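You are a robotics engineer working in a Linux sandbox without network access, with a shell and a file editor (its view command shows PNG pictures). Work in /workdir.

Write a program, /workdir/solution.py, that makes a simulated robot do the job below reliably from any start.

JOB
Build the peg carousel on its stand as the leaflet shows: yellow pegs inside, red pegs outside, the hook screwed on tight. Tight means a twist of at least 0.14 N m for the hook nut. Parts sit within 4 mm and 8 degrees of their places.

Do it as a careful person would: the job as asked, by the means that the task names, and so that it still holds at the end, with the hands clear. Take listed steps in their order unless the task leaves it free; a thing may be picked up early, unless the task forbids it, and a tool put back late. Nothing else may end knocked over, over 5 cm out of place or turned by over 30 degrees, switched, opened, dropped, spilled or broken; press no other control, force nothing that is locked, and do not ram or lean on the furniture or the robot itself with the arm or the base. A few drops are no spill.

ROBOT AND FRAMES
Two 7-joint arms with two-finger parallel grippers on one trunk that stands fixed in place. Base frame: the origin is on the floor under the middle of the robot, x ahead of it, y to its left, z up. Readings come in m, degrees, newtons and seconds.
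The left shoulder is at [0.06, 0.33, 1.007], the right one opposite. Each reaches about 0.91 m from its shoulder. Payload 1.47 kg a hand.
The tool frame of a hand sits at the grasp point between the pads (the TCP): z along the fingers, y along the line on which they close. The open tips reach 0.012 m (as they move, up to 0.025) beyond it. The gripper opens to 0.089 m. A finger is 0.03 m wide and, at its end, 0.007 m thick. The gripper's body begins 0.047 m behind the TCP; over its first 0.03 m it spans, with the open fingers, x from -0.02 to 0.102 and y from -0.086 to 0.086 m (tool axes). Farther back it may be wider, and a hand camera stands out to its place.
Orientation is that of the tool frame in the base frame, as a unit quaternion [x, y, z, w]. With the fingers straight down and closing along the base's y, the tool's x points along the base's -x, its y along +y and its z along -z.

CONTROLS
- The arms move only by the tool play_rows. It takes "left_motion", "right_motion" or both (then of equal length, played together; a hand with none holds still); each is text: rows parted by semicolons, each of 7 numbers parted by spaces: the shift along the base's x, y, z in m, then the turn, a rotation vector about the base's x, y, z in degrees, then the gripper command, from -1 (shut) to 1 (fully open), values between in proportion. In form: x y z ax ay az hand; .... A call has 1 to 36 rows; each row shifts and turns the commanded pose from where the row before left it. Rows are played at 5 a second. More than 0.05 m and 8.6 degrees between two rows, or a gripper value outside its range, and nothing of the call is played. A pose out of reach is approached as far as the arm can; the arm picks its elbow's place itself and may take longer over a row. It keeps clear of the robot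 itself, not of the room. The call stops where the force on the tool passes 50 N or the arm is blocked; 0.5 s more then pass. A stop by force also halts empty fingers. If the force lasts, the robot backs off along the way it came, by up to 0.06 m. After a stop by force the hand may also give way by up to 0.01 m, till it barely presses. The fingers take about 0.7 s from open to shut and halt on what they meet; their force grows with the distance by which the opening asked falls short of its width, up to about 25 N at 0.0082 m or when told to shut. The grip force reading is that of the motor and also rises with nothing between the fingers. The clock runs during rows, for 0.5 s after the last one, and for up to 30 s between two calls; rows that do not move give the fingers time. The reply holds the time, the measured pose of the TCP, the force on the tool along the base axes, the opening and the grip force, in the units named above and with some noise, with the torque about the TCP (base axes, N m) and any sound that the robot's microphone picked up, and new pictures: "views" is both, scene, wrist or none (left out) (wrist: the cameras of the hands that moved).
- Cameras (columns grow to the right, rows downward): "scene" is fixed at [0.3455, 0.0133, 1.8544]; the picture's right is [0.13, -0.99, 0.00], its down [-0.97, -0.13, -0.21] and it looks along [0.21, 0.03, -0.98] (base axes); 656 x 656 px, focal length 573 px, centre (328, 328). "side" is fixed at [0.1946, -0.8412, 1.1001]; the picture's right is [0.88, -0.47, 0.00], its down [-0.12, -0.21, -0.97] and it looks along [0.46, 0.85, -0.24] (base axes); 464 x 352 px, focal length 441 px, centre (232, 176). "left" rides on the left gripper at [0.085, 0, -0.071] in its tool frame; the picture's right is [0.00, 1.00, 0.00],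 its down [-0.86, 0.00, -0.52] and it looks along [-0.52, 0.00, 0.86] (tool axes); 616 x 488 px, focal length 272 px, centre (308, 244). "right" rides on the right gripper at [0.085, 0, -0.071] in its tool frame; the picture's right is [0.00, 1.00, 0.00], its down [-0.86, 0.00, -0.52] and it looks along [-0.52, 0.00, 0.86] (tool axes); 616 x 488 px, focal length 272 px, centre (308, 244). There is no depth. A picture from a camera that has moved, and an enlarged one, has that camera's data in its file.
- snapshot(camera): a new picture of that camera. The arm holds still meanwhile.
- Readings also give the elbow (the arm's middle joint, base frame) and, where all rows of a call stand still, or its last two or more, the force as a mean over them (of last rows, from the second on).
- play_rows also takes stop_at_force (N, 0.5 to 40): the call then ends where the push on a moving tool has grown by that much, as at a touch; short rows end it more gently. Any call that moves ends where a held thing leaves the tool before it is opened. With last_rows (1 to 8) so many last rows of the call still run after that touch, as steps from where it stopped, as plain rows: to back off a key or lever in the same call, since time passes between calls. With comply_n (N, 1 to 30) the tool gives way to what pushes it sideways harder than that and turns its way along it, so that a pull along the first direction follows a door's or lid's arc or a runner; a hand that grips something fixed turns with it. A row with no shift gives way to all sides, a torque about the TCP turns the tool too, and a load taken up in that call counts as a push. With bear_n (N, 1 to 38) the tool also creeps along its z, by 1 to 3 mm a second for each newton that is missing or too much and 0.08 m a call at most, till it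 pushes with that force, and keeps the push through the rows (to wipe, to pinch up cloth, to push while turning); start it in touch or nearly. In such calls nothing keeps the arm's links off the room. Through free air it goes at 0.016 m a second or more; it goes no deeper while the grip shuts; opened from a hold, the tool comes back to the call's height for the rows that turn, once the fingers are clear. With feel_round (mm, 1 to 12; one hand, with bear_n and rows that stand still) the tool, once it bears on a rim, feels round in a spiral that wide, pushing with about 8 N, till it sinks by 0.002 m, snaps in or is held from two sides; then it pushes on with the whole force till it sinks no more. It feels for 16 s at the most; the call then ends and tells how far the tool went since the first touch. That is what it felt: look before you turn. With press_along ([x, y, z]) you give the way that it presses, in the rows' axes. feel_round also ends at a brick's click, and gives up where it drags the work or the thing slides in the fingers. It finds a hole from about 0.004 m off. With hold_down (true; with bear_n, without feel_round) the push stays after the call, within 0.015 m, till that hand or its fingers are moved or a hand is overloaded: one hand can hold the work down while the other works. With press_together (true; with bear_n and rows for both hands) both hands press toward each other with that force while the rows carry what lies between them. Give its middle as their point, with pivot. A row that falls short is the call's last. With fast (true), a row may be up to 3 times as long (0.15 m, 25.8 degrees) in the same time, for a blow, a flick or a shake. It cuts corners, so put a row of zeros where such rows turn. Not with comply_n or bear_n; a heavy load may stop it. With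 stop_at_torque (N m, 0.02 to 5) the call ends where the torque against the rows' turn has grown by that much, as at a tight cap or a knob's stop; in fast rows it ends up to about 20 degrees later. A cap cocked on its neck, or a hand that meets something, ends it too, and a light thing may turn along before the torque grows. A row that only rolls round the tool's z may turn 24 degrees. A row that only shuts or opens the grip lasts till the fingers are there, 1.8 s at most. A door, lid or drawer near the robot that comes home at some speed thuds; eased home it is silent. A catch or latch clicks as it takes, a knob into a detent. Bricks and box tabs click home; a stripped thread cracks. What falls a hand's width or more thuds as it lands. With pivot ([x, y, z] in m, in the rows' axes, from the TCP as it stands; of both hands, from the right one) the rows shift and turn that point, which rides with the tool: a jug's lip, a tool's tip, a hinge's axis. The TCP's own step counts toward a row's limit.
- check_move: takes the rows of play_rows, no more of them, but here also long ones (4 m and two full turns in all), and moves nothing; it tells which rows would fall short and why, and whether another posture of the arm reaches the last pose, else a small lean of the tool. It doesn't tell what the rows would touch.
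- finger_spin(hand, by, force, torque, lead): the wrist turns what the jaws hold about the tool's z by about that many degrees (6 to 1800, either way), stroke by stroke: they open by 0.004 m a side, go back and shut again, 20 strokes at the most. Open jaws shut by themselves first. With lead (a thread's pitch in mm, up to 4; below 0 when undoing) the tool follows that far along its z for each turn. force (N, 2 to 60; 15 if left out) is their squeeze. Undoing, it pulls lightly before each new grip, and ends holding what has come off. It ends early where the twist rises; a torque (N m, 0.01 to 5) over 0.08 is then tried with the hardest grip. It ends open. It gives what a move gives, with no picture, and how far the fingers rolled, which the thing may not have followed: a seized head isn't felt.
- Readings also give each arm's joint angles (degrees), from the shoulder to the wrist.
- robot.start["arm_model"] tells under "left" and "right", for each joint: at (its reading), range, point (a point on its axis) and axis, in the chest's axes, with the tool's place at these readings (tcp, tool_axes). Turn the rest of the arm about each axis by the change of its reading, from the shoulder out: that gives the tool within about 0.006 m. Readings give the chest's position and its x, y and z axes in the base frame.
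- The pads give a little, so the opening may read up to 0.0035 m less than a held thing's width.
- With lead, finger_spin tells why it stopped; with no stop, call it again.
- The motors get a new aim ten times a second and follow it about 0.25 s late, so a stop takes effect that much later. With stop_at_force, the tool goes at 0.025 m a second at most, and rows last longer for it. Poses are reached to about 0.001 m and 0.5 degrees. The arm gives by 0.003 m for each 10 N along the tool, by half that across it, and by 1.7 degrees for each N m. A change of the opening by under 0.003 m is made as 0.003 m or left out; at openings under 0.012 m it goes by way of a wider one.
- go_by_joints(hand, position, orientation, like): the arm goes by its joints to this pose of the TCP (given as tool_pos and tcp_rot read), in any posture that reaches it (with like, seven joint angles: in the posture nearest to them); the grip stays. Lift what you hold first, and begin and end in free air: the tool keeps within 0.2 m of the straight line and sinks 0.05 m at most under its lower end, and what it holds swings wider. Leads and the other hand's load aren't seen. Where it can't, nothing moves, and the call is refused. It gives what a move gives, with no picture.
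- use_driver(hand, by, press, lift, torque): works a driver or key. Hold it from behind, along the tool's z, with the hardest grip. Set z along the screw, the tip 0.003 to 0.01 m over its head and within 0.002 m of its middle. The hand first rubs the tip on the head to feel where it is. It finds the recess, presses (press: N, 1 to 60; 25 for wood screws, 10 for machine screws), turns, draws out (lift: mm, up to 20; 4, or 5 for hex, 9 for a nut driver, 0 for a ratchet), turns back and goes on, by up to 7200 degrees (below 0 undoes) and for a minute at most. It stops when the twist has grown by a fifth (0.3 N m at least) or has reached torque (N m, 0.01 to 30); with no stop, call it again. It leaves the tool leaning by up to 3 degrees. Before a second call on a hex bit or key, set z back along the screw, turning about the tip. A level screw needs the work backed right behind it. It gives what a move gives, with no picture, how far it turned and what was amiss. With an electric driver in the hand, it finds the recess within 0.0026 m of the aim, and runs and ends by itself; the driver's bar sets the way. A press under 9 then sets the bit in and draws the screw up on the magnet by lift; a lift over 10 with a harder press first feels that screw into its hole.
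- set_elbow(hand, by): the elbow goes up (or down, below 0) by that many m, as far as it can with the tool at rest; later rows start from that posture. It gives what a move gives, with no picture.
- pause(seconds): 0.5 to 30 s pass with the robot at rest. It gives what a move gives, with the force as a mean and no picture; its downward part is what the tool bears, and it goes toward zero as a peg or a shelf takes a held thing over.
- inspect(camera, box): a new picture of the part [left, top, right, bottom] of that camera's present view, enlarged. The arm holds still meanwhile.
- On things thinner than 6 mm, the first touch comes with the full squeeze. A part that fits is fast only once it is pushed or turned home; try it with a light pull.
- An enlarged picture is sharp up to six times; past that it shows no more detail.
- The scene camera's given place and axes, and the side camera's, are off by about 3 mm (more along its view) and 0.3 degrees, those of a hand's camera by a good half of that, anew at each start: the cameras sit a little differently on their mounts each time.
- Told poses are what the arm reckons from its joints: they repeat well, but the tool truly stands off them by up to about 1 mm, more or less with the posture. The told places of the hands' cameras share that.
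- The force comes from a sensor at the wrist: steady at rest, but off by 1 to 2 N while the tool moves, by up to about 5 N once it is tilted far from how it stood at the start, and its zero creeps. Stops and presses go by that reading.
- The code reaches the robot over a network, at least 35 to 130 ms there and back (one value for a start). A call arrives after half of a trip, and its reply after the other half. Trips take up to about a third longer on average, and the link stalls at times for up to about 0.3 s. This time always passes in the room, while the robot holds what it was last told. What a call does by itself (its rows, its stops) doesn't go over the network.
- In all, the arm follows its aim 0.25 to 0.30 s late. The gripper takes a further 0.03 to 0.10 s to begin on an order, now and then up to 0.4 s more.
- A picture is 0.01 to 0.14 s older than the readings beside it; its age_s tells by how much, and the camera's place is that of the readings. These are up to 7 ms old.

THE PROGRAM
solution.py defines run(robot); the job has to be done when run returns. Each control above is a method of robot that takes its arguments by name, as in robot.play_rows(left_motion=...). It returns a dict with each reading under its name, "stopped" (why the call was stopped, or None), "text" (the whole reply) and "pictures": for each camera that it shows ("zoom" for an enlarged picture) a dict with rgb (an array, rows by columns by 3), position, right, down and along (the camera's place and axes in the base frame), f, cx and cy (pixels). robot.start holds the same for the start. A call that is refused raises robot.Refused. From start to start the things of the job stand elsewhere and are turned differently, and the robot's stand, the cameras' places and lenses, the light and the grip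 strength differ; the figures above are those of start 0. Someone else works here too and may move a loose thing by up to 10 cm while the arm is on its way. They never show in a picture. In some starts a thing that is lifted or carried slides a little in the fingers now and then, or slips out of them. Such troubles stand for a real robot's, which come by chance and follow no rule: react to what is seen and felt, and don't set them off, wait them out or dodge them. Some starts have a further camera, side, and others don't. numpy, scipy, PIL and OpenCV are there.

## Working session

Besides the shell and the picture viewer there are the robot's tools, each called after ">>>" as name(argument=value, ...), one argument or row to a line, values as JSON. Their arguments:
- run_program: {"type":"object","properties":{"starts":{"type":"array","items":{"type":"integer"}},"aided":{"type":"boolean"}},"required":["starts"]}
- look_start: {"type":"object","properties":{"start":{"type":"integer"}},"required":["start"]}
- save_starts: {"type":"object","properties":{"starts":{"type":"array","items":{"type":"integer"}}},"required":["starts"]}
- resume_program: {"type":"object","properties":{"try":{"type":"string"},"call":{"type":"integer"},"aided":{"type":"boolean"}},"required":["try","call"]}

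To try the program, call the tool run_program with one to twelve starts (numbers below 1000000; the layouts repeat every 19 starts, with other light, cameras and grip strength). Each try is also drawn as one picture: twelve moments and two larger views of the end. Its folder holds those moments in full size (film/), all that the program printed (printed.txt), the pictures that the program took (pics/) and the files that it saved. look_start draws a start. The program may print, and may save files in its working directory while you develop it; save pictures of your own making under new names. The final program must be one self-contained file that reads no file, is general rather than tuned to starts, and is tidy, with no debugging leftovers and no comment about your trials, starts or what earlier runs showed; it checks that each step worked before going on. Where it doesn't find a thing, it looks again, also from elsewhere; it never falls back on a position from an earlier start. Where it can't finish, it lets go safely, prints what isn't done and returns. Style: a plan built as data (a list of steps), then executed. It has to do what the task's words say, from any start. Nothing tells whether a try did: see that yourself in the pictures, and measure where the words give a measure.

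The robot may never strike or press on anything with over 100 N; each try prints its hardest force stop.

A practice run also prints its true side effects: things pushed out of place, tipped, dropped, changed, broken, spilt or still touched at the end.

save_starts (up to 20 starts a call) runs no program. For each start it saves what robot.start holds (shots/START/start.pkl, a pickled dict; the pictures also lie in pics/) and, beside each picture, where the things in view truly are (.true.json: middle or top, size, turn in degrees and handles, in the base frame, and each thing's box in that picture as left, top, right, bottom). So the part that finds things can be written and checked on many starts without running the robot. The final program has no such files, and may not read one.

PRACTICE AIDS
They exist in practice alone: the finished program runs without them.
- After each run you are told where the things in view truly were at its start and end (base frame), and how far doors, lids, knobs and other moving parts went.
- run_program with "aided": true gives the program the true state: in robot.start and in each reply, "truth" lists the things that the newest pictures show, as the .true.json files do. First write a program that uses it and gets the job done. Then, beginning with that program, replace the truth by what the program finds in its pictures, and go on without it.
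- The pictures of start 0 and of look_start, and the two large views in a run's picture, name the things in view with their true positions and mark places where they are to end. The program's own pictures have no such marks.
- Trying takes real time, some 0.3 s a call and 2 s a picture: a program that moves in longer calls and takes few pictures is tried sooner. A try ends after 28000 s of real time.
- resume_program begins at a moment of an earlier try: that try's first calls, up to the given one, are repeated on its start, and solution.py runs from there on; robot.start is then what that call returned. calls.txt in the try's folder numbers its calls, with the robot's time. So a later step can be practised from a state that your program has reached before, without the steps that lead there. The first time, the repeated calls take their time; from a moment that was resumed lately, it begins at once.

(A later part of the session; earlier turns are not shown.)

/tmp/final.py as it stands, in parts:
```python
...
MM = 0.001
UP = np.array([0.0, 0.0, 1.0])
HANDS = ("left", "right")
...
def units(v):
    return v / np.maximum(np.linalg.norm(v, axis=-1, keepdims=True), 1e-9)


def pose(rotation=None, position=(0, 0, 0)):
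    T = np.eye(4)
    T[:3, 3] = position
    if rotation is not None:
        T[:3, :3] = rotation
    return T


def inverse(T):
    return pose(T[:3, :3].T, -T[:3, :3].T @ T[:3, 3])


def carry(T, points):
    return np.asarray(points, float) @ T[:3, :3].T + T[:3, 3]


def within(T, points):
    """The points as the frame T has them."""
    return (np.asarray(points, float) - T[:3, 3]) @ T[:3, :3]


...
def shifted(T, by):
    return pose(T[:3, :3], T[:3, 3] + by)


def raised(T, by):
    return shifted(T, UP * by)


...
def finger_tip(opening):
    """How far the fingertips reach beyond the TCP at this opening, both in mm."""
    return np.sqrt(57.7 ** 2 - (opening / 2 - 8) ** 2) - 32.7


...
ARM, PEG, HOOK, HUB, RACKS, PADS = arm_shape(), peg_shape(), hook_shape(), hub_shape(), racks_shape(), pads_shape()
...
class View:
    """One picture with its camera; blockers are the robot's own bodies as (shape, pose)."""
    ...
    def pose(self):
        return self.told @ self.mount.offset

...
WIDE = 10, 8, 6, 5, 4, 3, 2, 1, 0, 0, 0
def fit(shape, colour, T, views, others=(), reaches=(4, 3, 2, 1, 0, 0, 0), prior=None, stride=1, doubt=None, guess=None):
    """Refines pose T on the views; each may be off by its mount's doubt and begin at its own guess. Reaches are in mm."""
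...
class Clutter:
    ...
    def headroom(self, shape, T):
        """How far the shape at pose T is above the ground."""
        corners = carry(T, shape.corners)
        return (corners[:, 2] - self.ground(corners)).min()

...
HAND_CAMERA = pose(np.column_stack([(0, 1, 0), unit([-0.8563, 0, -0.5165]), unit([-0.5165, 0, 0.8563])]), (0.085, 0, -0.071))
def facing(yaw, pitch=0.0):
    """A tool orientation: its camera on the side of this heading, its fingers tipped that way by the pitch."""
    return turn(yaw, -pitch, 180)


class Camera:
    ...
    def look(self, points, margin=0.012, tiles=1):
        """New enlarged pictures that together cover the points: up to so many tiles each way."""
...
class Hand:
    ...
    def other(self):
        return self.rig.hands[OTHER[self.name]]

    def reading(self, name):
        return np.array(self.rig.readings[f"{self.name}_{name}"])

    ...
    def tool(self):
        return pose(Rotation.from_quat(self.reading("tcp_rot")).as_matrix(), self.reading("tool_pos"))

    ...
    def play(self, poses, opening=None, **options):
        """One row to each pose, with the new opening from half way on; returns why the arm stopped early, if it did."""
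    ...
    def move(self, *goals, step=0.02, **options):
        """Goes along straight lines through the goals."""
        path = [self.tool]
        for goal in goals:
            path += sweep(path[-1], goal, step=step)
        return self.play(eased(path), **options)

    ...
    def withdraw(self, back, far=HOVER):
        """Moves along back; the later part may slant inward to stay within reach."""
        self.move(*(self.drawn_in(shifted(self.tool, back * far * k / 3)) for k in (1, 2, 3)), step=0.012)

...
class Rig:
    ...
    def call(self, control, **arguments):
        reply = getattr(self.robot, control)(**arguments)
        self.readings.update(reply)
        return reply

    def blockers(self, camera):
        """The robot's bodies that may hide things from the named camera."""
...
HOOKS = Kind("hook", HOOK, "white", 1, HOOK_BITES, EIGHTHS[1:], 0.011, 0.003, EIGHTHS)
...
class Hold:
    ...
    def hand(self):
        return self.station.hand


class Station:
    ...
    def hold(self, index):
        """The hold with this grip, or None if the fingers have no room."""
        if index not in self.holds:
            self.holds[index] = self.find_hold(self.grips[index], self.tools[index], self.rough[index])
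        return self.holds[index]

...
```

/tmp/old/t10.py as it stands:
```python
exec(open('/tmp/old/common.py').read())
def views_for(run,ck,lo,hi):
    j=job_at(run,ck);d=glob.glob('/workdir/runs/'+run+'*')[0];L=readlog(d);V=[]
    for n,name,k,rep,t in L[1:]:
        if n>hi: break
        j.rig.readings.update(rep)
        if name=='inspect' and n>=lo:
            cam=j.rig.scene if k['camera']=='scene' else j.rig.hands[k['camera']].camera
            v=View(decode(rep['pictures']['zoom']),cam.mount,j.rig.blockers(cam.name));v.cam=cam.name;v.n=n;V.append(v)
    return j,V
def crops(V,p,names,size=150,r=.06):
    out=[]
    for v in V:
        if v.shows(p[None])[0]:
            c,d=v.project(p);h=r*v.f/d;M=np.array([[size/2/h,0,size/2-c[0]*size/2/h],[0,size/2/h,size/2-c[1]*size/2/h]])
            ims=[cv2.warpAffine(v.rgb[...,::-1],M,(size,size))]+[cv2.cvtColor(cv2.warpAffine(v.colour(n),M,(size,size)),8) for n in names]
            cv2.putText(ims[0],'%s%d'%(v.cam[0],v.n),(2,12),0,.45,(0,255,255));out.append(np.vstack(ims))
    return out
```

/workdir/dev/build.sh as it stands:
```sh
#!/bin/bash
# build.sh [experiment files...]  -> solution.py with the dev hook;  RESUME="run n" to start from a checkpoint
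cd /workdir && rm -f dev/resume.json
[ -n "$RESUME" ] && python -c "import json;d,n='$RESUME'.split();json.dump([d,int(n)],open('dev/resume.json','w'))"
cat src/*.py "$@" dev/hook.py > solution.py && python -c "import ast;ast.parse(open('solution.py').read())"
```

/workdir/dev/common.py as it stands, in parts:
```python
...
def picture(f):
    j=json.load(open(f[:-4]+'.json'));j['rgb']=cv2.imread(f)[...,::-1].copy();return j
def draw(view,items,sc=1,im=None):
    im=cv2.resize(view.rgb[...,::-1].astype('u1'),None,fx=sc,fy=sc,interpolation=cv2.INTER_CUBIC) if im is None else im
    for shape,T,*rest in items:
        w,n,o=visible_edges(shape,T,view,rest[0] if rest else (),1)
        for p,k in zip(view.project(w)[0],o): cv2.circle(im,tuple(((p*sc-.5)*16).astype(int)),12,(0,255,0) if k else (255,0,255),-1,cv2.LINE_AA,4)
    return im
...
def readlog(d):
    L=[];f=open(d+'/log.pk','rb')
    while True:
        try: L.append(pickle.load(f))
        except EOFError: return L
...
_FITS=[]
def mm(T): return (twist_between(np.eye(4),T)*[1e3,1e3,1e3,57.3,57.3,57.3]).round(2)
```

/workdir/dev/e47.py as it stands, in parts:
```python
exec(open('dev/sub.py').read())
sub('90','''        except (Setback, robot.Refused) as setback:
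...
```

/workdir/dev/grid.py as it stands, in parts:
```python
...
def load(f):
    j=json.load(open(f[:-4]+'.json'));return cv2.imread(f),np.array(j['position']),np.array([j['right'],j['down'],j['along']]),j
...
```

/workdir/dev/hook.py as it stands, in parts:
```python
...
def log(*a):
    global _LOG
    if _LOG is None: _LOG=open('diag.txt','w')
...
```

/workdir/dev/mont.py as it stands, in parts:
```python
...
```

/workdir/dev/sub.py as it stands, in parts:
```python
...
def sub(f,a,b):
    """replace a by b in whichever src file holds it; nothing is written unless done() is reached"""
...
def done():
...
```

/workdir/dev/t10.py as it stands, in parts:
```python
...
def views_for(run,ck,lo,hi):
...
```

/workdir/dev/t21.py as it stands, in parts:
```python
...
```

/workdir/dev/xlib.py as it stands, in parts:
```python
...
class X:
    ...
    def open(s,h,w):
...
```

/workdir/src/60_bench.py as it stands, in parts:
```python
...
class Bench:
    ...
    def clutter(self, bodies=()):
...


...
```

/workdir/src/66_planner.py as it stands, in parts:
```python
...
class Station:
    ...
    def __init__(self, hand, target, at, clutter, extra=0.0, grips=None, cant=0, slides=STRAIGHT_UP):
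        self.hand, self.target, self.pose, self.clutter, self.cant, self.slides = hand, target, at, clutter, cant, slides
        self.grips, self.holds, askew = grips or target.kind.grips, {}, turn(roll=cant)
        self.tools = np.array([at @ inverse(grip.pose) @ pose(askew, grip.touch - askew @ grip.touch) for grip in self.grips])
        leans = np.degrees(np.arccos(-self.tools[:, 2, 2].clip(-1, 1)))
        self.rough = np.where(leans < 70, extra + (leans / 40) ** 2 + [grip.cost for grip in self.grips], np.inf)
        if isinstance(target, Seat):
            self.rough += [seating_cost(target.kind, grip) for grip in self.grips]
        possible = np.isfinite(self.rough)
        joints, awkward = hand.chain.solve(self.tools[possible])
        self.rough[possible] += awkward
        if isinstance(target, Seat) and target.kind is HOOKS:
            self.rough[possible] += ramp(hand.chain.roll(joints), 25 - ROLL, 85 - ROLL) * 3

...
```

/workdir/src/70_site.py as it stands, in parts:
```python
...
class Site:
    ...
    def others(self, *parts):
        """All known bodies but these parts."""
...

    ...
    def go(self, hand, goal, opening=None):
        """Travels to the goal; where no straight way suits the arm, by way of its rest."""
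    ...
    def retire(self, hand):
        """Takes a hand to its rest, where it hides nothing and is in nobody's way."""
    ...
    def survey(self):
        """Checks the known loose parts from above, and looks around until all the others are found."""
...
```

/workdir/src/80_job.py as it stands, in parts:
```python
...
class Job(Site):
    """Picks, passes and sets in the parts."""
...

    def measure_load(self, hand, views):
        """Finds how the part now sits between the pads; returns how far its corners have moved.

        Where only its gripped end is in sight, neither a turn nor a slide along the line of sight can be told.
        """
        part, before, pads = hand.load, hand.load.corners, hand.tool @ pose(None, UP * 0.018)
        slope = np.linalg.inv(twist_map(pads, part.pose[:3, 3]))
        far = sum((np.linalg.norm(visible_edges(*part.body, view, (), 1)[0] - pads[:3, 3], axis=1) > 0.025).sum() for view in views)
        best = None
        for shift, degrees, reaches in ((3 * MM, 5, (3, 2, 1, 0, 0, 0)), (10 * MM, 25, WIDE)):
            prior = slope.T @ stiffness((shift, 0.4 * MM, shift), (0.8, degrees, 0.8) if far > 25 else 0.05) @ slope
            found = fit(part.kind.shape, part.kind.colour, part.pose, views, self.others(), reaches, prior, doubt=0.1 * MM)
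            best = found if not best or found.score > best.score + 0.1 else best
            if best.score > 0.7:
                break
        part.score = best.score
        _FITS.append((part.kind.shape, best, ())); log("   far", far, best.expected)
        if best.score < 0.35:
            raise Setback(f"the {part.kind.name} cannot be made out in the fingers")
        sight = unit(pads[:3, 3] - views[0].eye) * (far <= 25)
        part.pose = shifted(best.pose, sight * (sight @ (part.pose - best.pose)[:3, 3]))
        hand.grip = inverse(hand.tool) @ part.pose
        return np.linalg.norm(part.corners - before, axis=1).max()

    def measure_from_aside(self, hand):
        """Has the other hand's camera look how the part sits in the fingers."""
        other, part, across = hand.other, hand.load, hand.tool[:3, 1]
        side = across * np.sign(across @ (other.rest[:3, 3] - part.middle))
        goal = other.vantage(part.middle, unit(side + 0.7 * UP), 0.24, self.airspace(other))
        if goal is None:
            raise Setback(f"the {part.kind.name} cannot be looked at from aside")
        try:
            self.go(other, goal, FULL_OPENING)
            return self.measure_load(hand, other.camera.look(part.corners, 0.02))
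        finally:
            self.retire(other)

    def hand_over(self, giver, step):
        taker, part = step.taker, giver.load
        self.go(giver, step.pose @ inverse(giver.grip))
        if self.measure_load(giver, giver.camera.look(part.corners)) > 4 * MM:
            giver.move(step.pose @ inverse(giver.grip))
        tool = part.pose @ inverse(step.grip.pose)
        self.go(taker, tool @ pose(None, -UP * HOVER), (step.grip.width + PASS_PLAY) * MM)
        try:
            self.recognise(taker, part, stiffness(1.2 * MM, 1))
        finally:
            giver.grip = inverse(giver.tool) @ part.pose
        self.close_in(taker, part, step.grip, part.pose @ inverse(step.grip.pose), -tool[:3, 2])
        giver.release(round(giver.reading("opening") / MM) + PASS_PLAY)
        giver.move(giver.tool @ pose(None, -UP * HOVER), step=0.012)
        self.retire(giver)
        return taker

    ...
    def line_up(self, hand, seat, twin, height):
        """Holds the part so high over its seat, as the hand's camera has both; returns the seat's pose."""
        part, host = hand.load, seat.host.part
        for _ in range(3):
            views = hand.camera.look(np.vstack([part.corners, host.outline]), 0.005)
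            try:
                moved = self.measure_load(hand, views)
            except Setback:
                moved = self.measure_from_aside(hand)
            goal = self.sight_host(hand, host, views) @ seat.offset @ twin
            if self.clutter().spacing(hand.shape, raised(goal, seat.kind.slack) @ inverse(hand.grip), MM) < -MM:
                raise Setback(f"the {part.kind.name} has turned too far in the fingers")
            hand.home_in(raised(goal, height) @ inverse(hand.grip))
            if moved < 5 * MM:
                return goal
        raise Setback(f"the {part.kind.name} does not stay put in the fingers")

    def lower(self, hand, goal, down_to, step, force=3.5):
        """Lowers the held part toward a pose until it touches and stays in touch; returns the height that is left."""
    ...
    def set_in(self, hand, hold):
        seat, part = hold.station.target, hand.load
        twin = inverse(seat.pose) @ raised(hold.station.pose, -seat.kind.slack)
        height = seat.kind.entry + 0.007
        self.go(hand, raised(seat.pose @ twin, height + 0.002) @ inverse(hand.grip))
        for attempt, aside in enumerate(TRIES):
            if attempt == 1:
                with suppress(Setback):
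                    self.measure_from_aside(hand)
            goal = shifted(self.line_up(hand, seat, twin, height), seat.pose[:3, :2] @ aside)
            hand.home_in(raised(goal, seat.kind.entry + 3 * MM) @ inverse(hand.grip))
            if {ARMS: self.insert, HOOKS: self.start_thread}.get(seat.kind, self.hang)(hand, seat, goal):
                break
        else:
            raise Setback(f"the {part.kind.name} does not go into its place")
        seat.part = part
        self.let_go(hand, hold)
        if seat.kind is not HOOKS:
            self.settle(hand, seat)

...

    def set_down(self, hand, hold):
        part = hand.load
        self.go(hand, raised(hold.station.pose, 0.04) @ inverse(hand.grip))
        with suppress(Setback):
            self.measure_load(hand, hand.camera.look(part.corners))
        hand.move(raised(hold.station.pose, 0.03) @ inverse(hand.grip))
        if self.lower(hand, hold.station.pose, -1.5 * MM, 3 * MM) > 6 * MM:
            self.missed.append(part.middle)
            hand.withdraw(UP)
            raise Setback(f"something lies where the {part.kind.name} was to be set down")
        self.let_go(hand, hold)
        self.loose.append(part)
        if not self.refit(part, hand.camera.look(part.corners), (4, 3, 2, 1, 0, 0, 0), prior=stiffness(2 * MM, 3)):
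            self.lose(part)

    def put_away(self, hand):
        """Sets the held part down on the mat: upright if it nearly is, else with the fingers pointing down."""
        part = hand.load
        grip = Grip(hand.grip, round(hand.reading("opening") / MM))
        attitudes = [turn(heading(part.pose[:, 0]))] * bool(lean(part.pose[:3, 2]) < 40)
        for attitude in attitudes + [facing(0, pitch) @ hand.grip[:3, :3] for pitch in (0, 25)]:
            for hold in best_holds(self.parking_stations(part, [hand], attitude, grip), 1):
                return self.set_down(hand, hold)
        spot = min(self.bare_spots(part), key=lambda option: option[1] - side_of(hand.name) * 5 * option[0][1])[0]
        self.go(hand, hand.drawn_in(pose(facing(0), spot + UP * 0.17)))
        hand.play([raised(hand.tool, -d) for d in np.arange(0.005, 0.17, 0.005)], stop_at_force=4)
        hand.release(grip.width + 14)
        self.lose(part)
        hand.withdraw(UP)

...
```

```bash
cd /workdir; cat > dev/t25.py <<'EOF'
exec(open('/workdir/dev/t10.py').read())
j,V=views_for('043_start124',57,59,61)
p=[q for q in j.loose if q.kind is HOOKS][0]
f=fit(HOOK,'white',p.pose,V,j.others(p));print(f.score);p.pose=f.pose;j.loose.remove(p)
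j2,V2=views_for('043_start124',63,63,63);hand=j.hands[0]
j.rig.readings.update(j2.rig.readings);grip=inverse(hand.tool)@p.pose
grip[1,3]=0;print(grip)
ims=[]
for fn in ['runs/043_start124/pics/078_zoom.png','runs/042_start124/pics/078_zoom.png','runs/042_start124/pics/126_zoom.png']:
    pic=picture(fn);v=View(pic,hand.camera.mount);tool=v.told@inverse(HAND_CAMERA)
    j.rig.readings.update(left_tool_pos=tool[:3,3],left_tcp_rot=Rotation.from_matrix(tool[:3,:3]).as_quat(),left_opening=0.0081)
    hand.load,hand.grip,hand.asked=p,grip,0;p.pose=tool@grip;v.blockers=j.rig.blockers('left')
    before=draw(v,[p.body])
    try: m=j.measure_load(hand,[v]);print(fn,'moved',m,p.score,_FITS[-1][1].expected,mm(hand.grip@inverse(grip)))
    except Setback as e: print(fn,e,p.score)
    ims.append(np.vstack([cv2.resize(x,(462,366)) for x in (before,draw(v,[p.body]))]))
cv2.imwrite('dev/m1.png',np.hstack(ims))
EOF
python dev/t25.py
```

```text
1.1797752808988764
[[ 0.0092  0.0024  1.     -0.0567]
 [-0.0014  1.     -0.0024  0.    ]
 [-1.     -0.0014  0.0092  0.0062]
 [ 0.      0.      0.      1.    ]]
runs/043_start124/pics/078_zoom.png moved 0.00011255775499689873 1.0 17 [-0.08  0.04 -0.07  0.   -0.    0.  ]
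runs/042_start124/pics/078_zoom.png the hook cannot be made out in the fingers 0.0
runs/042_start124/pics/126_zoom.png the hook cannot be made out in the fingers 0.09090909090909091
```

View /workdir/dev/m1.png

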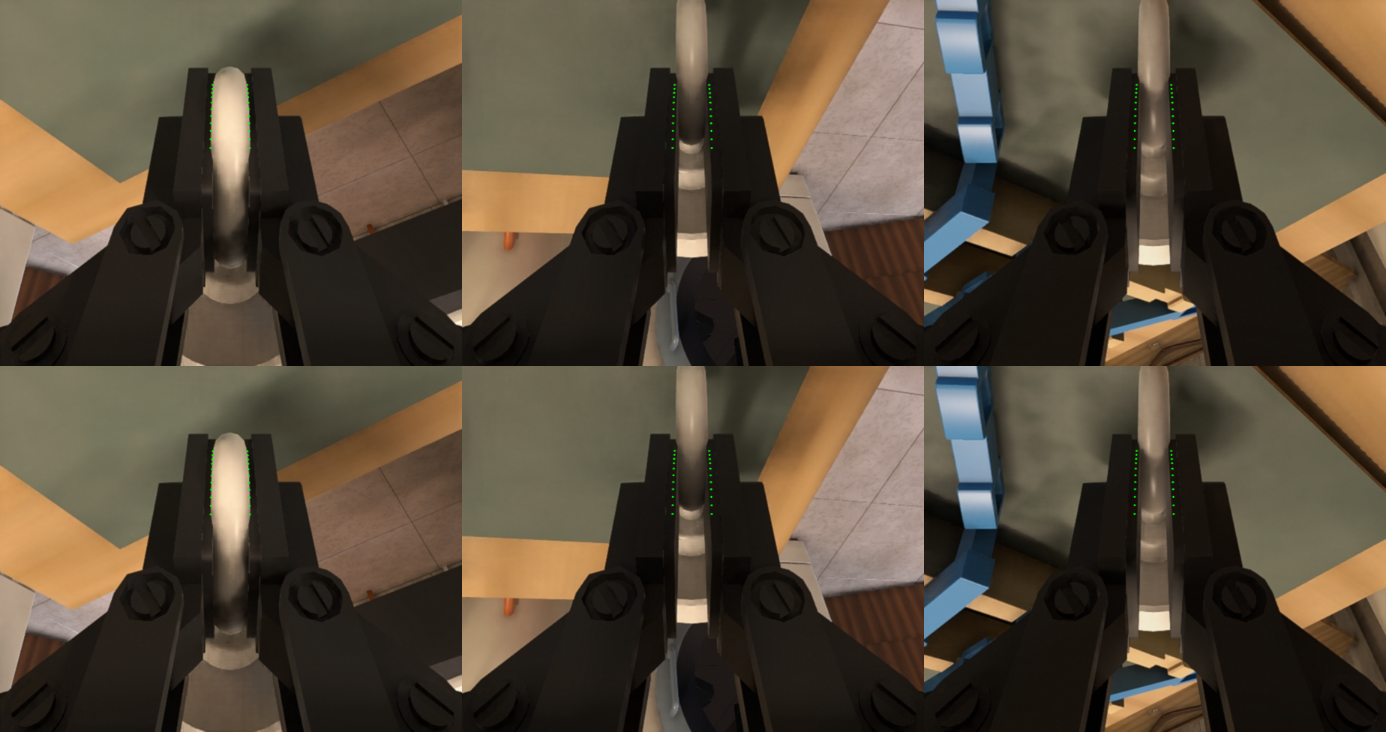

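```bash
cd /workdir; cat > dev/x14.py <<'EOF'

def run(robot):
    j=Job(robot);p=j.loose[0];hand=j.hands[1]
    def true():
        t=j.rig.call('snapshot',camera='scene').get('truth') or []
        return [(x['centre'],x.get('turn',x.get('yaw'))) for x in t if x['centre'][2]<.78]
    for local,pitch,push,d in (((0,8,5.5),0,4,(0.03,0,0)),((0,4.5,-35),40,4,(0.0,-0.03,0)),((0,4.5,-20),40,8,(0.03,0,0))):
        j.retire(hand);j.survey();p=j.loose[0];log('TRUE',true(),p.pose)
        local=np.array(local,float);local[1]*=np.sign(p.pose[2,1])
        point=carry(p.pose,local*MM);R=facing(0,pitch)
        tool=pose(R,point-R@np.array((-13*np.sign(pitch),0,finger_tip(0)))*MM)
        j.go(hand,raised(tool,.05),0.0);hand.move(raised(tool,.006),step=.01)
        zero=hand.reading('contact_force')
        for z in np.arange(3,-8,-1):
            hand.play([raised(tool,z*MM)]);f=hand.reading('contact_force')-zero;log(z,(hand.tool-tool)[2,3],f)
            if f[2]>push: break
        at=raised(tool,z*MM)
        for k in range(3):
            hand.play([shifted(at,np.array(d)*(k+s)/3) for s in (.25,.5,.75,1)]);log('drag',(hand.tool-tool)[:3,3],hand.reading('contact_force')-zero)
        hand.withdraw(UP)
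    j.retire(hand);j.survey();log('TRUE',true(),j.loose[0].pose)
EOF
RESUME="043_start124 812" dev/build.sh dev/x14.py && echo ok
```

```text
ok
```

>>> resume_program(
  try="043_start124",
  call=812,
  aided=true,
)

```text
start 124: the program ran to its end; ended at 1582 s after 121 calls; force stops 1, the hardest at 69 N; side effects: none; picture: runs/044_start124/film.png
truly, at the start (base frame, m): carousel arm middle [0.608, 0.424, 0.752], turned 110.0 degrees; hanging peg middle [0.564, -0.354, 0.779], turned 88.0 degrees; hanging peg middle [0.57, -0.455, 0.77], turned -91.0 degrees; carousel arm middle [0.633, 0.295, 0.78], turned 172.0 degrees; hanging peg middle [0.659, 0.123, 0.779], turned 166.0 degrees; hanging peg middle [0.479, -0.295, 0.779], turned -79.0 degrees; carousel arm middle [0.5, 0.231, 0.756], turned 40.0 degrees; hanging peg middle [0.682, -0.43, 0.779], turned -162.0 degrees; hanging peg middle [0.517, 0.003, 0.779], turned 126.0 degrees; carousel arm middle [0.625, 0.258, 0.768], turned 0.0 degrees; hanging peg middle [0.454, -0.362, 0.779], turned 3.0 degrees; hanging peg middle [0.536, -0.403, 0.779], turned -140.0 degrees; carousel arm middle [0.625, 0.214, 0.768], turned 0.0 degrees; hanging peg middle [0.493, -0.161, 0.779], turned -3.0 degrees; hanging peg middle [0.729, -0.282, 0.779], turned -148.0 degrees; carousel arm middle [0.555, 0.108, 0.756], turned 97.0 degrees
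truly, at the end (base frame, m): carousel arm middle [0.63, -0.085, 0.815], turned -90.0 degrees; hanging peg middle [0.697, 0.026, 0.811], turned 26.0 degrees; hanging peg middle [0.621, 0.233, 0.757], turned -101.0 degrees; carousel arm middle [0.607, 0.265, 0.787], turned -122.0 degrees; hanging peg middle [0.433, 0.122, 0.752], turned 46.0 degrees; hanging peg middle [0.753, 0.09, 0.756], turned -113.0 degrees; carousel arm middle [0.695, 0.025, 0.815], turned 28.0 degrees; hanging peg middle [0.564, -0.047, 0.811], turned -147.0 degrees; hanging peg middle [0.544, 0.026, 0.756], turned 131.0 degrees; carousel arm middle [0.565, -0.046, 0.815], turned -152.0 degrees; hanging peg middle [0.627, 0.065, 0.811], turned -86.0 degrees; hanging peg middle [0.595, -0.16, 0.757], turned 118.0 degrees; carousel arm middle [0.628, 0.064, 0.815], turned 93.0 degrees; hanging peg middle [0.419, 0.208, 0.748], turned 75.0 degrees; hanging peg middle [0.768, -0.265, 0.754], turned -128.0 degrees; carousel arm middle [0.564, 0.024, 0.815], turned 154.0 degrees
real 190 s, cpu 23 s, calls 934
```

```bash
cd /workdir; grep -v "^\[.*star\|bench" runs/044_start124/diag.txt | cut -c1-170 | head -90
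```

```text
[822 1455]    look around [ 0.685 -0.253  0.749]
[837 1467] survey arm[] yellow peg[] red peg[91] hook[]
[837 1467] CK 836 survey
[838 1467] TRUE [([0.621, 0.233, 0.757], -101.0), ([0.433, 0.122, 0.752], 47.0), ([0.753, 0.089, 0.756], -113.0), ([0.544, 0.026, 0.756], 131.0), ([0.59, -0.16, 0.756], 3
 [-0.561  -0.8278  0.0033 -0.282 ]
 [-0.0015  0.005   1.      0.7976]
 [ 0.      0.      0.      1.    ]]
[841 1478] 3 0.006483971516822784 [-1.4 -0.6  5.1]
[842 1479] drag [ 0.0111 -0.0006  0.008 ] [-0.6 -0.5 10.4]
[843 1480] drag [0.0215 0.0003 0.0073] [ 2.2 -0.1 14.7]
[844 1482] drag [ 0.0307 -0.001   0.0053] [ 5.4 -1.  16.6]
[853 1492]    look around [ 0.73  -0.282  0.749]
[868 1506] survey arm[] yellow peg[] red peg[91] hook[]
[868 1506] CK 867 survey
[869 1506] TRUE [([0.621, 0.233, 0.757], -101.0), ([0.433, 0.122, 0.752], 47.0), ([0.753, 0.089, 0.756], -113.0), ([0.544, 0.026, 0.756], 131.0), ([0.59, -0.16, 0.756], 3
 [-0.0137  0.9446 -0.3279 -0.2633]
 [-0.981  -0.0761 -0.1783  0.7504]
 [ 0.      0.      0.      1.    ]]
[872 1518] 3 0.004066234539550129 [0.3 0.1 1.7]
[873 1518] 2 0.00396623453955014 [ 0.9 -1.7  3.9]
[874 1519] 1 0.0037662345395500507 [-4.6 -2.2 10.1]
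[875 1521] drag [-0.0004 -0.001   0.0038] [-4.2  4.6 11. ]
[876 1522]    stop: stopped in row 3 (right hand): the force on the tool passed its limit at 69 N (the readings are from after the stop); the commanded pose is now the me
[876 1522] drag [-0.0017 -0.0194 -0.0067] [1.6 0.4 2. ]
[877 1523] drag [-0.0002 -0.0302  0.0004] [ 0.3  0.4 -0.3]
[885 1529]    look around [ 0.739 -0.257  0.749]
[900 1540] survey arm[] yellow peg[] red peg[86] hook[]
[900 1540] CK 899 survey
[901 1540] TRUE [([0.621, 0.233, 0.757], -101.0), ([0.433, 0.122, 0.752], 47.0), ([0.753, 0.09, 0.756], -113.0), ([0.544, 0.026, 0.756], 131.0), ([0.59, -0.16, 0.756], 35
 [-0.5723 -0.0673  0.8173 -0.1447]
 [-0.0277  0.9976  0.0628  0.7557]
 [ 0.      0.      0.      1.    ]]
[904 1551] 3 0.0027610055190614435 [0.4 0.  0.4]
[905 1552] 2 0.0027610055190614435 [-0.5 -0.6  2.2]
[906 1553] 1 0.0025610055190614656 [-2.  -1.6  4.9]
[907 1554] 0 0.0024610055190614766 [-2.6 -1.9 10.1]
[908 1555] drag [0.0089 0.0028 0.0026] [-3.8  0.7 14.2]
[909 1556] drag [ 0.0225  0.0024 -0.0025] [2.8 3.8 6.3]
[910 1558] drag [ 0.0285 -0.0045 -0.0047] [ 0.1 -0.3 -0.2]
[918 1564]    look around [ 0.589 -0.161  0.749]
[933 1578] survey arm[] yellow peg[] red peg[94] hook[]
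[933 1578] CK 932 survey
[934 1578] TRUE [([0.621, 0.233, 0.757], -101.0), ([0.433, 0.122, 0.752], 46.0), ([0.753, 0.09, 0.756], -113.0), ([0.544, 0.026, 0.756], 131.0), ([0.595, -0.16, 0.757], 1
 [-0.1105 -0.202  -0.9731  0.2153]
 [-0.9935 -0.0039  0.1136  0.7563]
 [ 0.      0.      0.      1.    ]]
```

View /workdir/runs/044_start124/film.png

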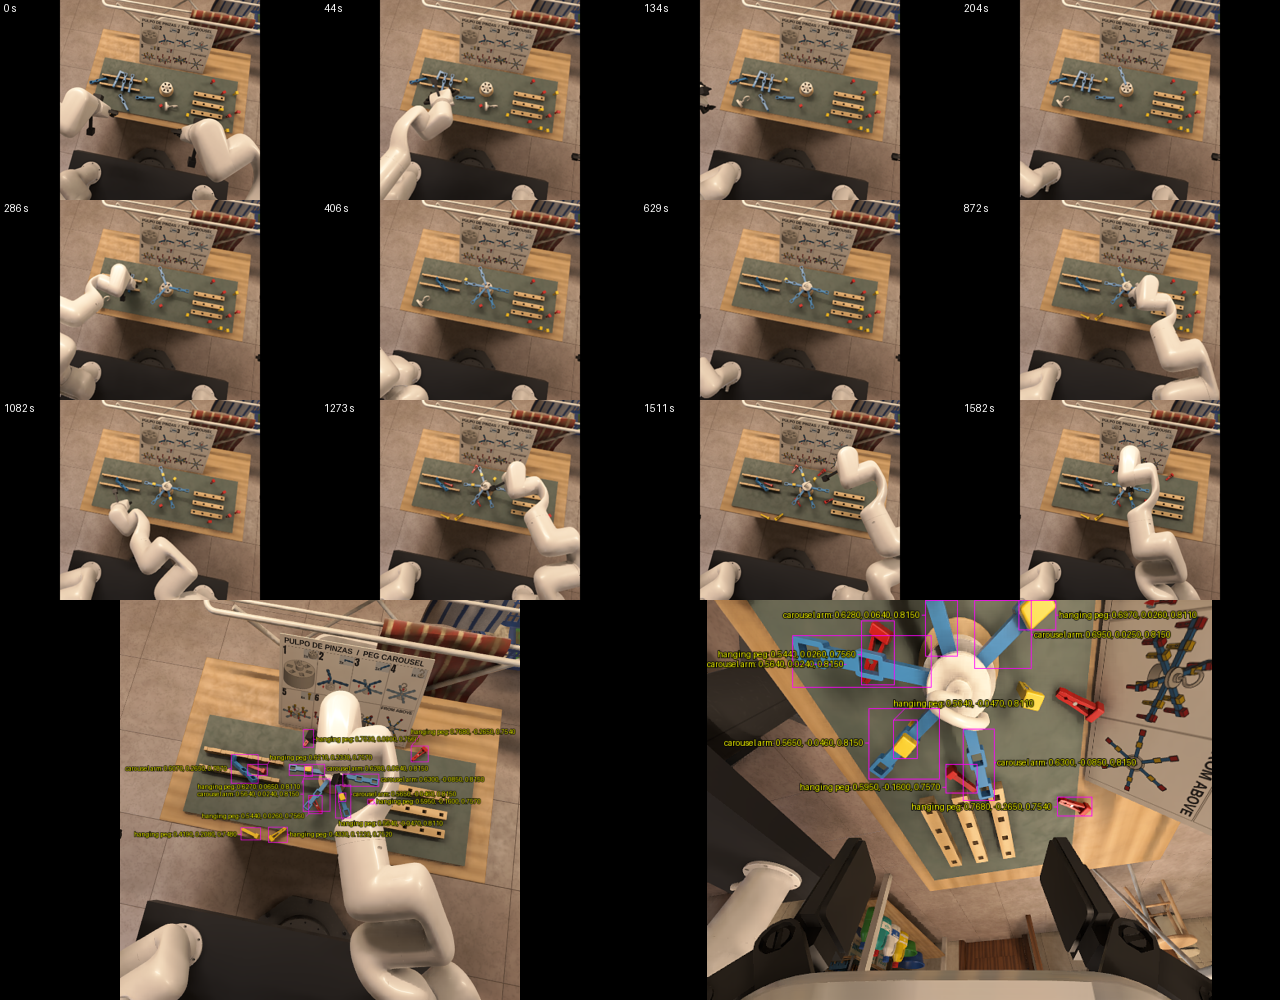

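```bash
cd /workdir; cat > dev/t26.py <<'EOF'
exec(open('/workdir/dev/common.py').read())
tot=np.zeros(4)
for d in sorted(glob.glob('/workdir/runs/04[013]*')):
    if not os.path.exists(d+'/ck'): continue
    c=pickle.load(open(sorted(glob.glob(d+'/ck/*'))[0],'rb'));mat=c['mat'];L=readlog(d);R=dict(L[0][3]);cnt=np.zeros(4);where=[]
    for n,name,k,rep,t in L[1:]:
        for h in HANDS:
            held=0.003<R[h+'_opening']<0.065 and R[h+'_grasp_force']>10
            if held and name=='go_by_joints' and k['hand']==h: cnt[3]+=1;where.append('J%d'%n)
            if held and h+'_motion' in k:
                rows=np.array([r.split() for r in k[h+'_motion'].split(';')],float)
                if rows[0,6]>-.99: continue
                P=within(mat,np.array(R[h+'_tool_pos'])+np.cumsum(rows[:,:3],0))
                edge=np.minimum(P[:,0]+.207,.51-abs(P[:,1]));cnt[:3]+=len(P),(edge<.04).sum(),(edge<0).sum()
                if (edge<0).any(): where.append((n,int(edge.min()*1e3)))
        R.update(rep)
    print(os.path.basename(d),cnt,where[:8]);tot+=cnt
print(tot)
EOF
python dev/t26.py
```

```text
040_start100 [1472.    0.    0.    0.] []
040_start101 [1518.    0.    0.    0.] []
040_start102 [1680.   21.    1.    0.] [(300, 0)]
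040_start103 [1379.    1.    0.    0.] []
040_start104 [1277.    0.    0.    0.] []
040_start105 [1367.    0.    0.    0.] []
040_start106 [1410.   10.    0.    0.] []
040_start107 [1423.    0.    0.    0.] []
040_start108 [1325.   20.    0.    0.] []
040_start109 [1502.    0.    0.    0.] []
040_start110 [1445.   12.    0.    0.] []
040_start22 [0. 0. 0. 0.] []
041_start112 [1371.    9.    0.    0.] []
041_start113 [1393.    0.    0.    0.] []
041_start114 [1353.   26.    0.    0.] []
041_start115 [1434.    0.    0.    0.] []
041_start116 [1594.   11.    0.    0.] []
041_start117 [1336.    0.    0.    0.] []
041_start118 [1451.    0.    0.    0.] []
041_start22 [1379.    0.    0.    0.] []
043_start124 [1497.    0.    0.    0.] []
[28606.   110.     1.     0.]
```

```bash
cd /workdir; cp -r src bak/src_042; cat > dev/e48.py <<'EOF'
exec(open('dev/sub.py').read())
sub('80','''    def measure_load(self, hand, views):
        """Finds how the part now sits between the pads; returns how far its corners have moved.

        Where only its gripped end is in sight, neither a turn nor a slide along the line of sight can be told.
        """''','''    def measure_load(self, hand, views, slides=(0,)):
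        """Finds how the part now sits between the pads; returns how far its corners have moved.

        It is sought where it was, then farther around and slid down by each of the given amounts.
        Where only its gripped end is in sight, neither a turn nor a slide along the line of sight can be told.
        """''')
sub('80','''        best = None
        for shift, degrees, reaches in ((3 * MM, 5, (3, 2, 1, 0, 0, 0)), (10 * MM, 25, WIDE)):
''','''        best, down = None, units(pads[:3, 1] * pads[2, 1] - UP)
        for slide, shift, degrees, reaches in ((0, 3 * MM, 5, (3, 2, 1, 0, 0, 0)), *((slide, 10 * MM, 25, WIDE) for slide in slides)):
''')
sub('80','''            found = fit(part.kind.shape, part.kind.colour, part.pose, views, self.others(), reaches, prior, doubt=0.1 * MM)
''','''            found = fit(part.kind.shape, part.kind.colour, shifted(part.pose, down * slide), views, self.others(),
                        reaches, prior, doubt=0.1 * MM)
''')
sub('80','''            return self.measure_load(hand, other.camera.look(part.corners, 0.02))
        finally:
            self.retire(other)
''','''            return self.measure_load(hand, other.camera.look(part.corners, 0.035), (0, 0.012, 0.024, 0.036))
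        finally:
            self.retire(other)

    def look_at_load(self, hand, views=None):
        """Measures the held part with the hand's own camera or, failing that, with the other's."""
        try:
            return self.measure_load(hand, views or hand.camera.look(hand.load.corners))
        except Setback:
            return self.measure_from_aside(hand)
''')
sub('80','''        if self.measure_load(giver, giver.camera.look(part.corners)) > 4 * MM:''','''        if self.look_at_load(giver) > 4 * MM:''')
sub('80','''            try:
                moved = self.measure_load(hand, views)
            except Setback:
                moved = self.measure_from_aside(hand)
            goal =''','''            moved = self.look_at_load(hand, views)
            goal =''')
sub('80','''        height = seat.kind.entry + 0.007
''','''        height = seat.kind.entry + 0.007
        if seat.kind is HOOKS:  # held by its ring, it can slide a long way without falling
            self.go(hand, raised(seat.pose @ twin, height + 0.035) @ inverse(hand.grip))
            self.look_at_load(hand)
''')
sub('80','''    def set_down(self, hand, hold):
        part = hand.load
        self.go(hand, raised(hold.station.pose, 0.04) @ inverse(hand.grip))
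        with suppress(Setback):
            self.measure_load(hand, hand.camera.look(part.corners))
        hand.move(raised(hold.station.pose, 0.03) @ inverse(hand.grip))
        if self.lower(hand, hold.station.pose, -1.5 * MM, 3 * MM) > 6 * MM:
''','''    def set_down(self, hand, hold, anyhow=False):
        """Lowers the held part onto its station and lets go; after an early touch, only if it has to be put down anyhow."""
        part, above = hand.load, raised(hold.station.pose, 0.04)
        self.go(hand, above @ inverse(hand.grip))
        with suppress(Setback):
            self.look_at_load(hand)
        hand.move(above @ inverse(hand.grip))
        if self.lower(hand, hold.station.pose, -1.5 * MM, 3 * MM) > 6 * MM and not anyhow:
''')
sub('80','''                return self.set_down(hand, hold)
''','''                return self.set_down(hand, hold, anyhow=True)
''')
sub('66','''        self.hand, self.target, self.pose, self.clutter,''','''        at = raised(at, max(0, -clutter.headroom(target.kind.shape, at)))
        self.hand, self.target, self.pose, self.clutter,''')
done()
EOF
python dev/e48.py; python dev/t21.py | tail -7 | cut -c1-250; (timeout 550 python dev/t22.py 043_start124 812 15 90 blocks > /tmp/a.txt 2>&1 &  timeout 550 python dev/t22.py 043_start124 812 9 45 hub > /tmp/b.txt 2>&1; wait); cat /tmp/a.txt /tmp/b.txt
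```

```text
edited ['80_job.py', '66_planner.py']
spacing 0.005 [5.0, 5.0, 5.0, 5.0, 5.0]
2 [np.int64(74), np.int64(644)] ['r [0, 0, -42] ax0 f1 p270 op13 lean4 c2.1', 'r [0, 0, -42] ax0 f-1 p90 op13 lean4 c2.1', 'r [0, 0, -42] ax0 f1 p285 op14 lean11 c3.1', 'r [0, 0, -42] ax0 f-1 p75 op14 lean11 c3.1']
2 [np.int64(74), np.int64(644)] ['r [0, 0, -42] ax0 f1 p270 op13 lean4 c2.1', 'r [0, 0, -42] ax0 f-1 p90 op13 lean4 c2.1', 'r [0, 0, -42] ax0 f1 p285 op14 lean11 c3.1', 'r [0, 0, -42] ax0 f-1 p75 op14 lean11 c3.1']
8 [np.int64(72), np.int64(72), np.int64(39), np.int64(38), np.int64(629), np.int64(629), np.int64(634), np.int64(634)] ['r [0, 0, -42] ax0 f-1 p90 op13 lean4 c3.7', 'r [0, 0, -42] ax0 f1 p270 op13 lean4 c3.7', 'r [0, 0, -42] ax0 f1 p285 op13 lean11 c
left [((((0, 0, -19.5), (0, 0, 1)), 'ground'), 74)]
right [((((0, 0, -42), (1, 0, 0)), 'clutter'), 1), ((((0, 0, -42), (1, 0, 0)), 'ground'), 109), ((((0, 0, -42), (1, 0, 0)), 'ok'), 14), ((((0, 0, -19.5), (0, 0, 1)), 'clutter'), 7), ((((0, 0, -19.5), (0, 0, 1)), 'ground'), 224), ((((0, 0, -19.5), (0,
64 ['r [0, 0, 6] ax0 f1 p270 op14 lean4 c2.6', 'r [0, 0, 6] ax0 f1 p270 op14 lean4 c2.6', 'r [0, 0, 6] ax0 f1 p270 op14 lean4 c2.6', 'r [0, 0, 6] ax0 f-1 p90 op14 lean4 c2.6']
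red peg att 2 [ -56. -244.] r255 az-106 dir-85 FAIL 12s
red peg att 1 [ -58. -208.] r222 az-110 dir83 FAIL 18s
yellow peg att 0 [ 88. -16.] r70 az-13 dir-44 FAIL 11s
yellow peg att 0 [-42. -70.] r93 az-131 dir123 FAIL 11s
yellow peg att 0 [18. 68.] r67 az91 dir-162 FAIL 10s
yellow peg att 2 [158. -16.] r139 az-6 dir-112 FAIL 10s
yellow peg att 0 [-17. 124.] r129 az106 dir-98 FAIL 12s
yellow peg att 1 [ 59. -74.] r84 az-61 dir-18 FAIL 14s
yellow peg att 2 [ 91. -58.] r91 az-38 dir13 FAIL 11s
yellow peg att 0 [-58.  10.] r79 az172 dir97 FAIL 14s
yellow peg att 1 [134. -33.] r118 az-15 dir121 FAIL 14s
yellow peg att 2 [143.  -2.] r122 az0 dir-44 FAIL 11s
yellow peg att 0 [ 56. -42.] r55 az-49 dir22 FAIL 14s
stage 9 hub fail 11 shove 0 / 45
```

```bash
cd /workdir && ls && cat dev/build.sh && cat dev/final.py && wc -l src/*
```

```text
bak
dev
pics
runs
shots
solution.py
src
start0
#!/bin/bash
# build.sh [experiment files...]  -> solution.py with the dev hook;  RESUME="run n" to start from a checkpoint
cd /workdir && rm -f dev/resume.json
[ -n "$RESUME" ] && python -c "import json;d,n='$RESUME'.split();json.dump([d,int(n)],open('dev/resume.json','w'))"
cat src/*.py "$@" dev/hook.py > solution.py && python -c "import ast;ast.parse(open('solution.py').read())"
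import glob,re,ast,sys,collections
text=''.join(open(f).read() for f in sorted(glob.glob('/workdir/src/*.py')))
lines=[l for l in text.split('\n') if not re.match(r'\s*(log\(|shot\(|_FITS)',l)]
text='\n'.join(lines)
tree=ast.parse(text)
out=sys.argv[1] if len(sys.argv)>1 else '/workdir/solution.py'
open(out,'w').write(text)
# unused checks
loads=collections.Counter(); attrs=collections.Counter()
for n in ast.walk(tree):
    if isinstance(n,ast.Name) and isinstance(n.ctx,ast.Load): loads[n.id]+=1
    if isinstance(n,ast.Attribute) and isinstance(n.ctx,ast.Load): attrs[n.attr]+=1
for n in tree.body:
    names=[]
    if isinstance(n,(ast.FunctionDef,ast.ClassDef)): names=[n.name]
    elif isinstance(n,ast.Assign): names=[x.id for t in n.targets for x in ast.walk(t) if isinstance(x,ast.Name)]
    elif isinstance(n,(ast.Import,ast.ImportFrom)): names=[(a.asname or a.name) for a in n.names]
    for x in names:
        if not loads[x] and x!='run': print('unused global',x)
    if isinstance(n,ast.ClassDef):
        for m in n.body:
            if isinstance(m,ast.FunctionDef) and not m.name.startswith('__') and not attrs[m.name]: print('unused method',n.name,m.name)
            if isinstance(m,ast.AnnAssign) and not attrs[m.target.id]: print('unused field',n.name,m.target.id)
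for n in ast.walk(tree):
    if isinstance(n,ast.Attribute) and isinstance(n.ctx,ast.Store) and not attrs[n.attr]: print('unused attr',n.attr,n.lineno)
    if isinstance(n,ast.FunctionDef):
        L={x.id for x in ast.walk(n) if isinstance(x,ast.Name) and isinstance(x.ctx,ast.Load)}
        S={x.id for x in ast.walk(n) if isinstance(x,ast.Name) and isinstance(x.ctx,ast.Store)}|{a.arg for a in ast.walk(n) if isinstance(a,ast.arg)}
        for x in S-L-{'_','self'}: print('unused local',n.name,x)
# undefined names
import builtins
G={x.id for n in tree.body if isinstance(n,(ast.Assign,ast.For)) for x in ast.walk(n) if isinstance(x,ast.Name) and isinstance(x.ctx,ast.Store)}|{n.name for n in tree.body if isinstance(n,(ast.FunctionDef,ast.ClassDef))}|{(a.asname or a.name).split('.')[0] for n in tree.body if isinstance(n,(ast.Import,ast.ImportFrom)) for a in n.names}|set(dir(builtins))
for top in tree.body:
    for n in ([top] if isinstance(top,ast.FunctionDef) else [m for m in top.body if isinstance(m,ast.FunctionDef)] if isinstance(top,ast.ClassDef) else []):
        L={x.id for x in ast.walk(n) if isinstance(x,ast.Name) and isinstance(x.ctx,ast.Load)}
        S={x.id for x in ast.walk(n) if isinstance(x,ast.Name) and isinstance(x.ctx,ast.Store)}|{a.arg for a in ast.walk(n) if isinstance(a,ast.arg)}|{f.name for f in ast.walk(n) if isinstance(f,ast.FunctionDef)}|{h.name for h in ast.walk(n) if isinstance(h,ast.ExceptHandler)}
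        for x in L-S-G: print('UNDEFINED',n.name,x)
print(len(lines),'lines; longest',max(map(len,lines)))
   126 src/00_base.py
   158 src/10_shapes.py
    53 src/12_bodies.py
   317 src/20_vision.py
    77 src/30_kinematics.py
    59 src/40_clutter.py
   248 src/50_robot.py
    78 src/60_bench.py
   129 src/62_kinds.py
   177 src/64_survey.py
   282 src/66_planner.py
   240 src/70_site.py
   601 src/80_job.py
    39 src/90_run.py
  2584 total
```

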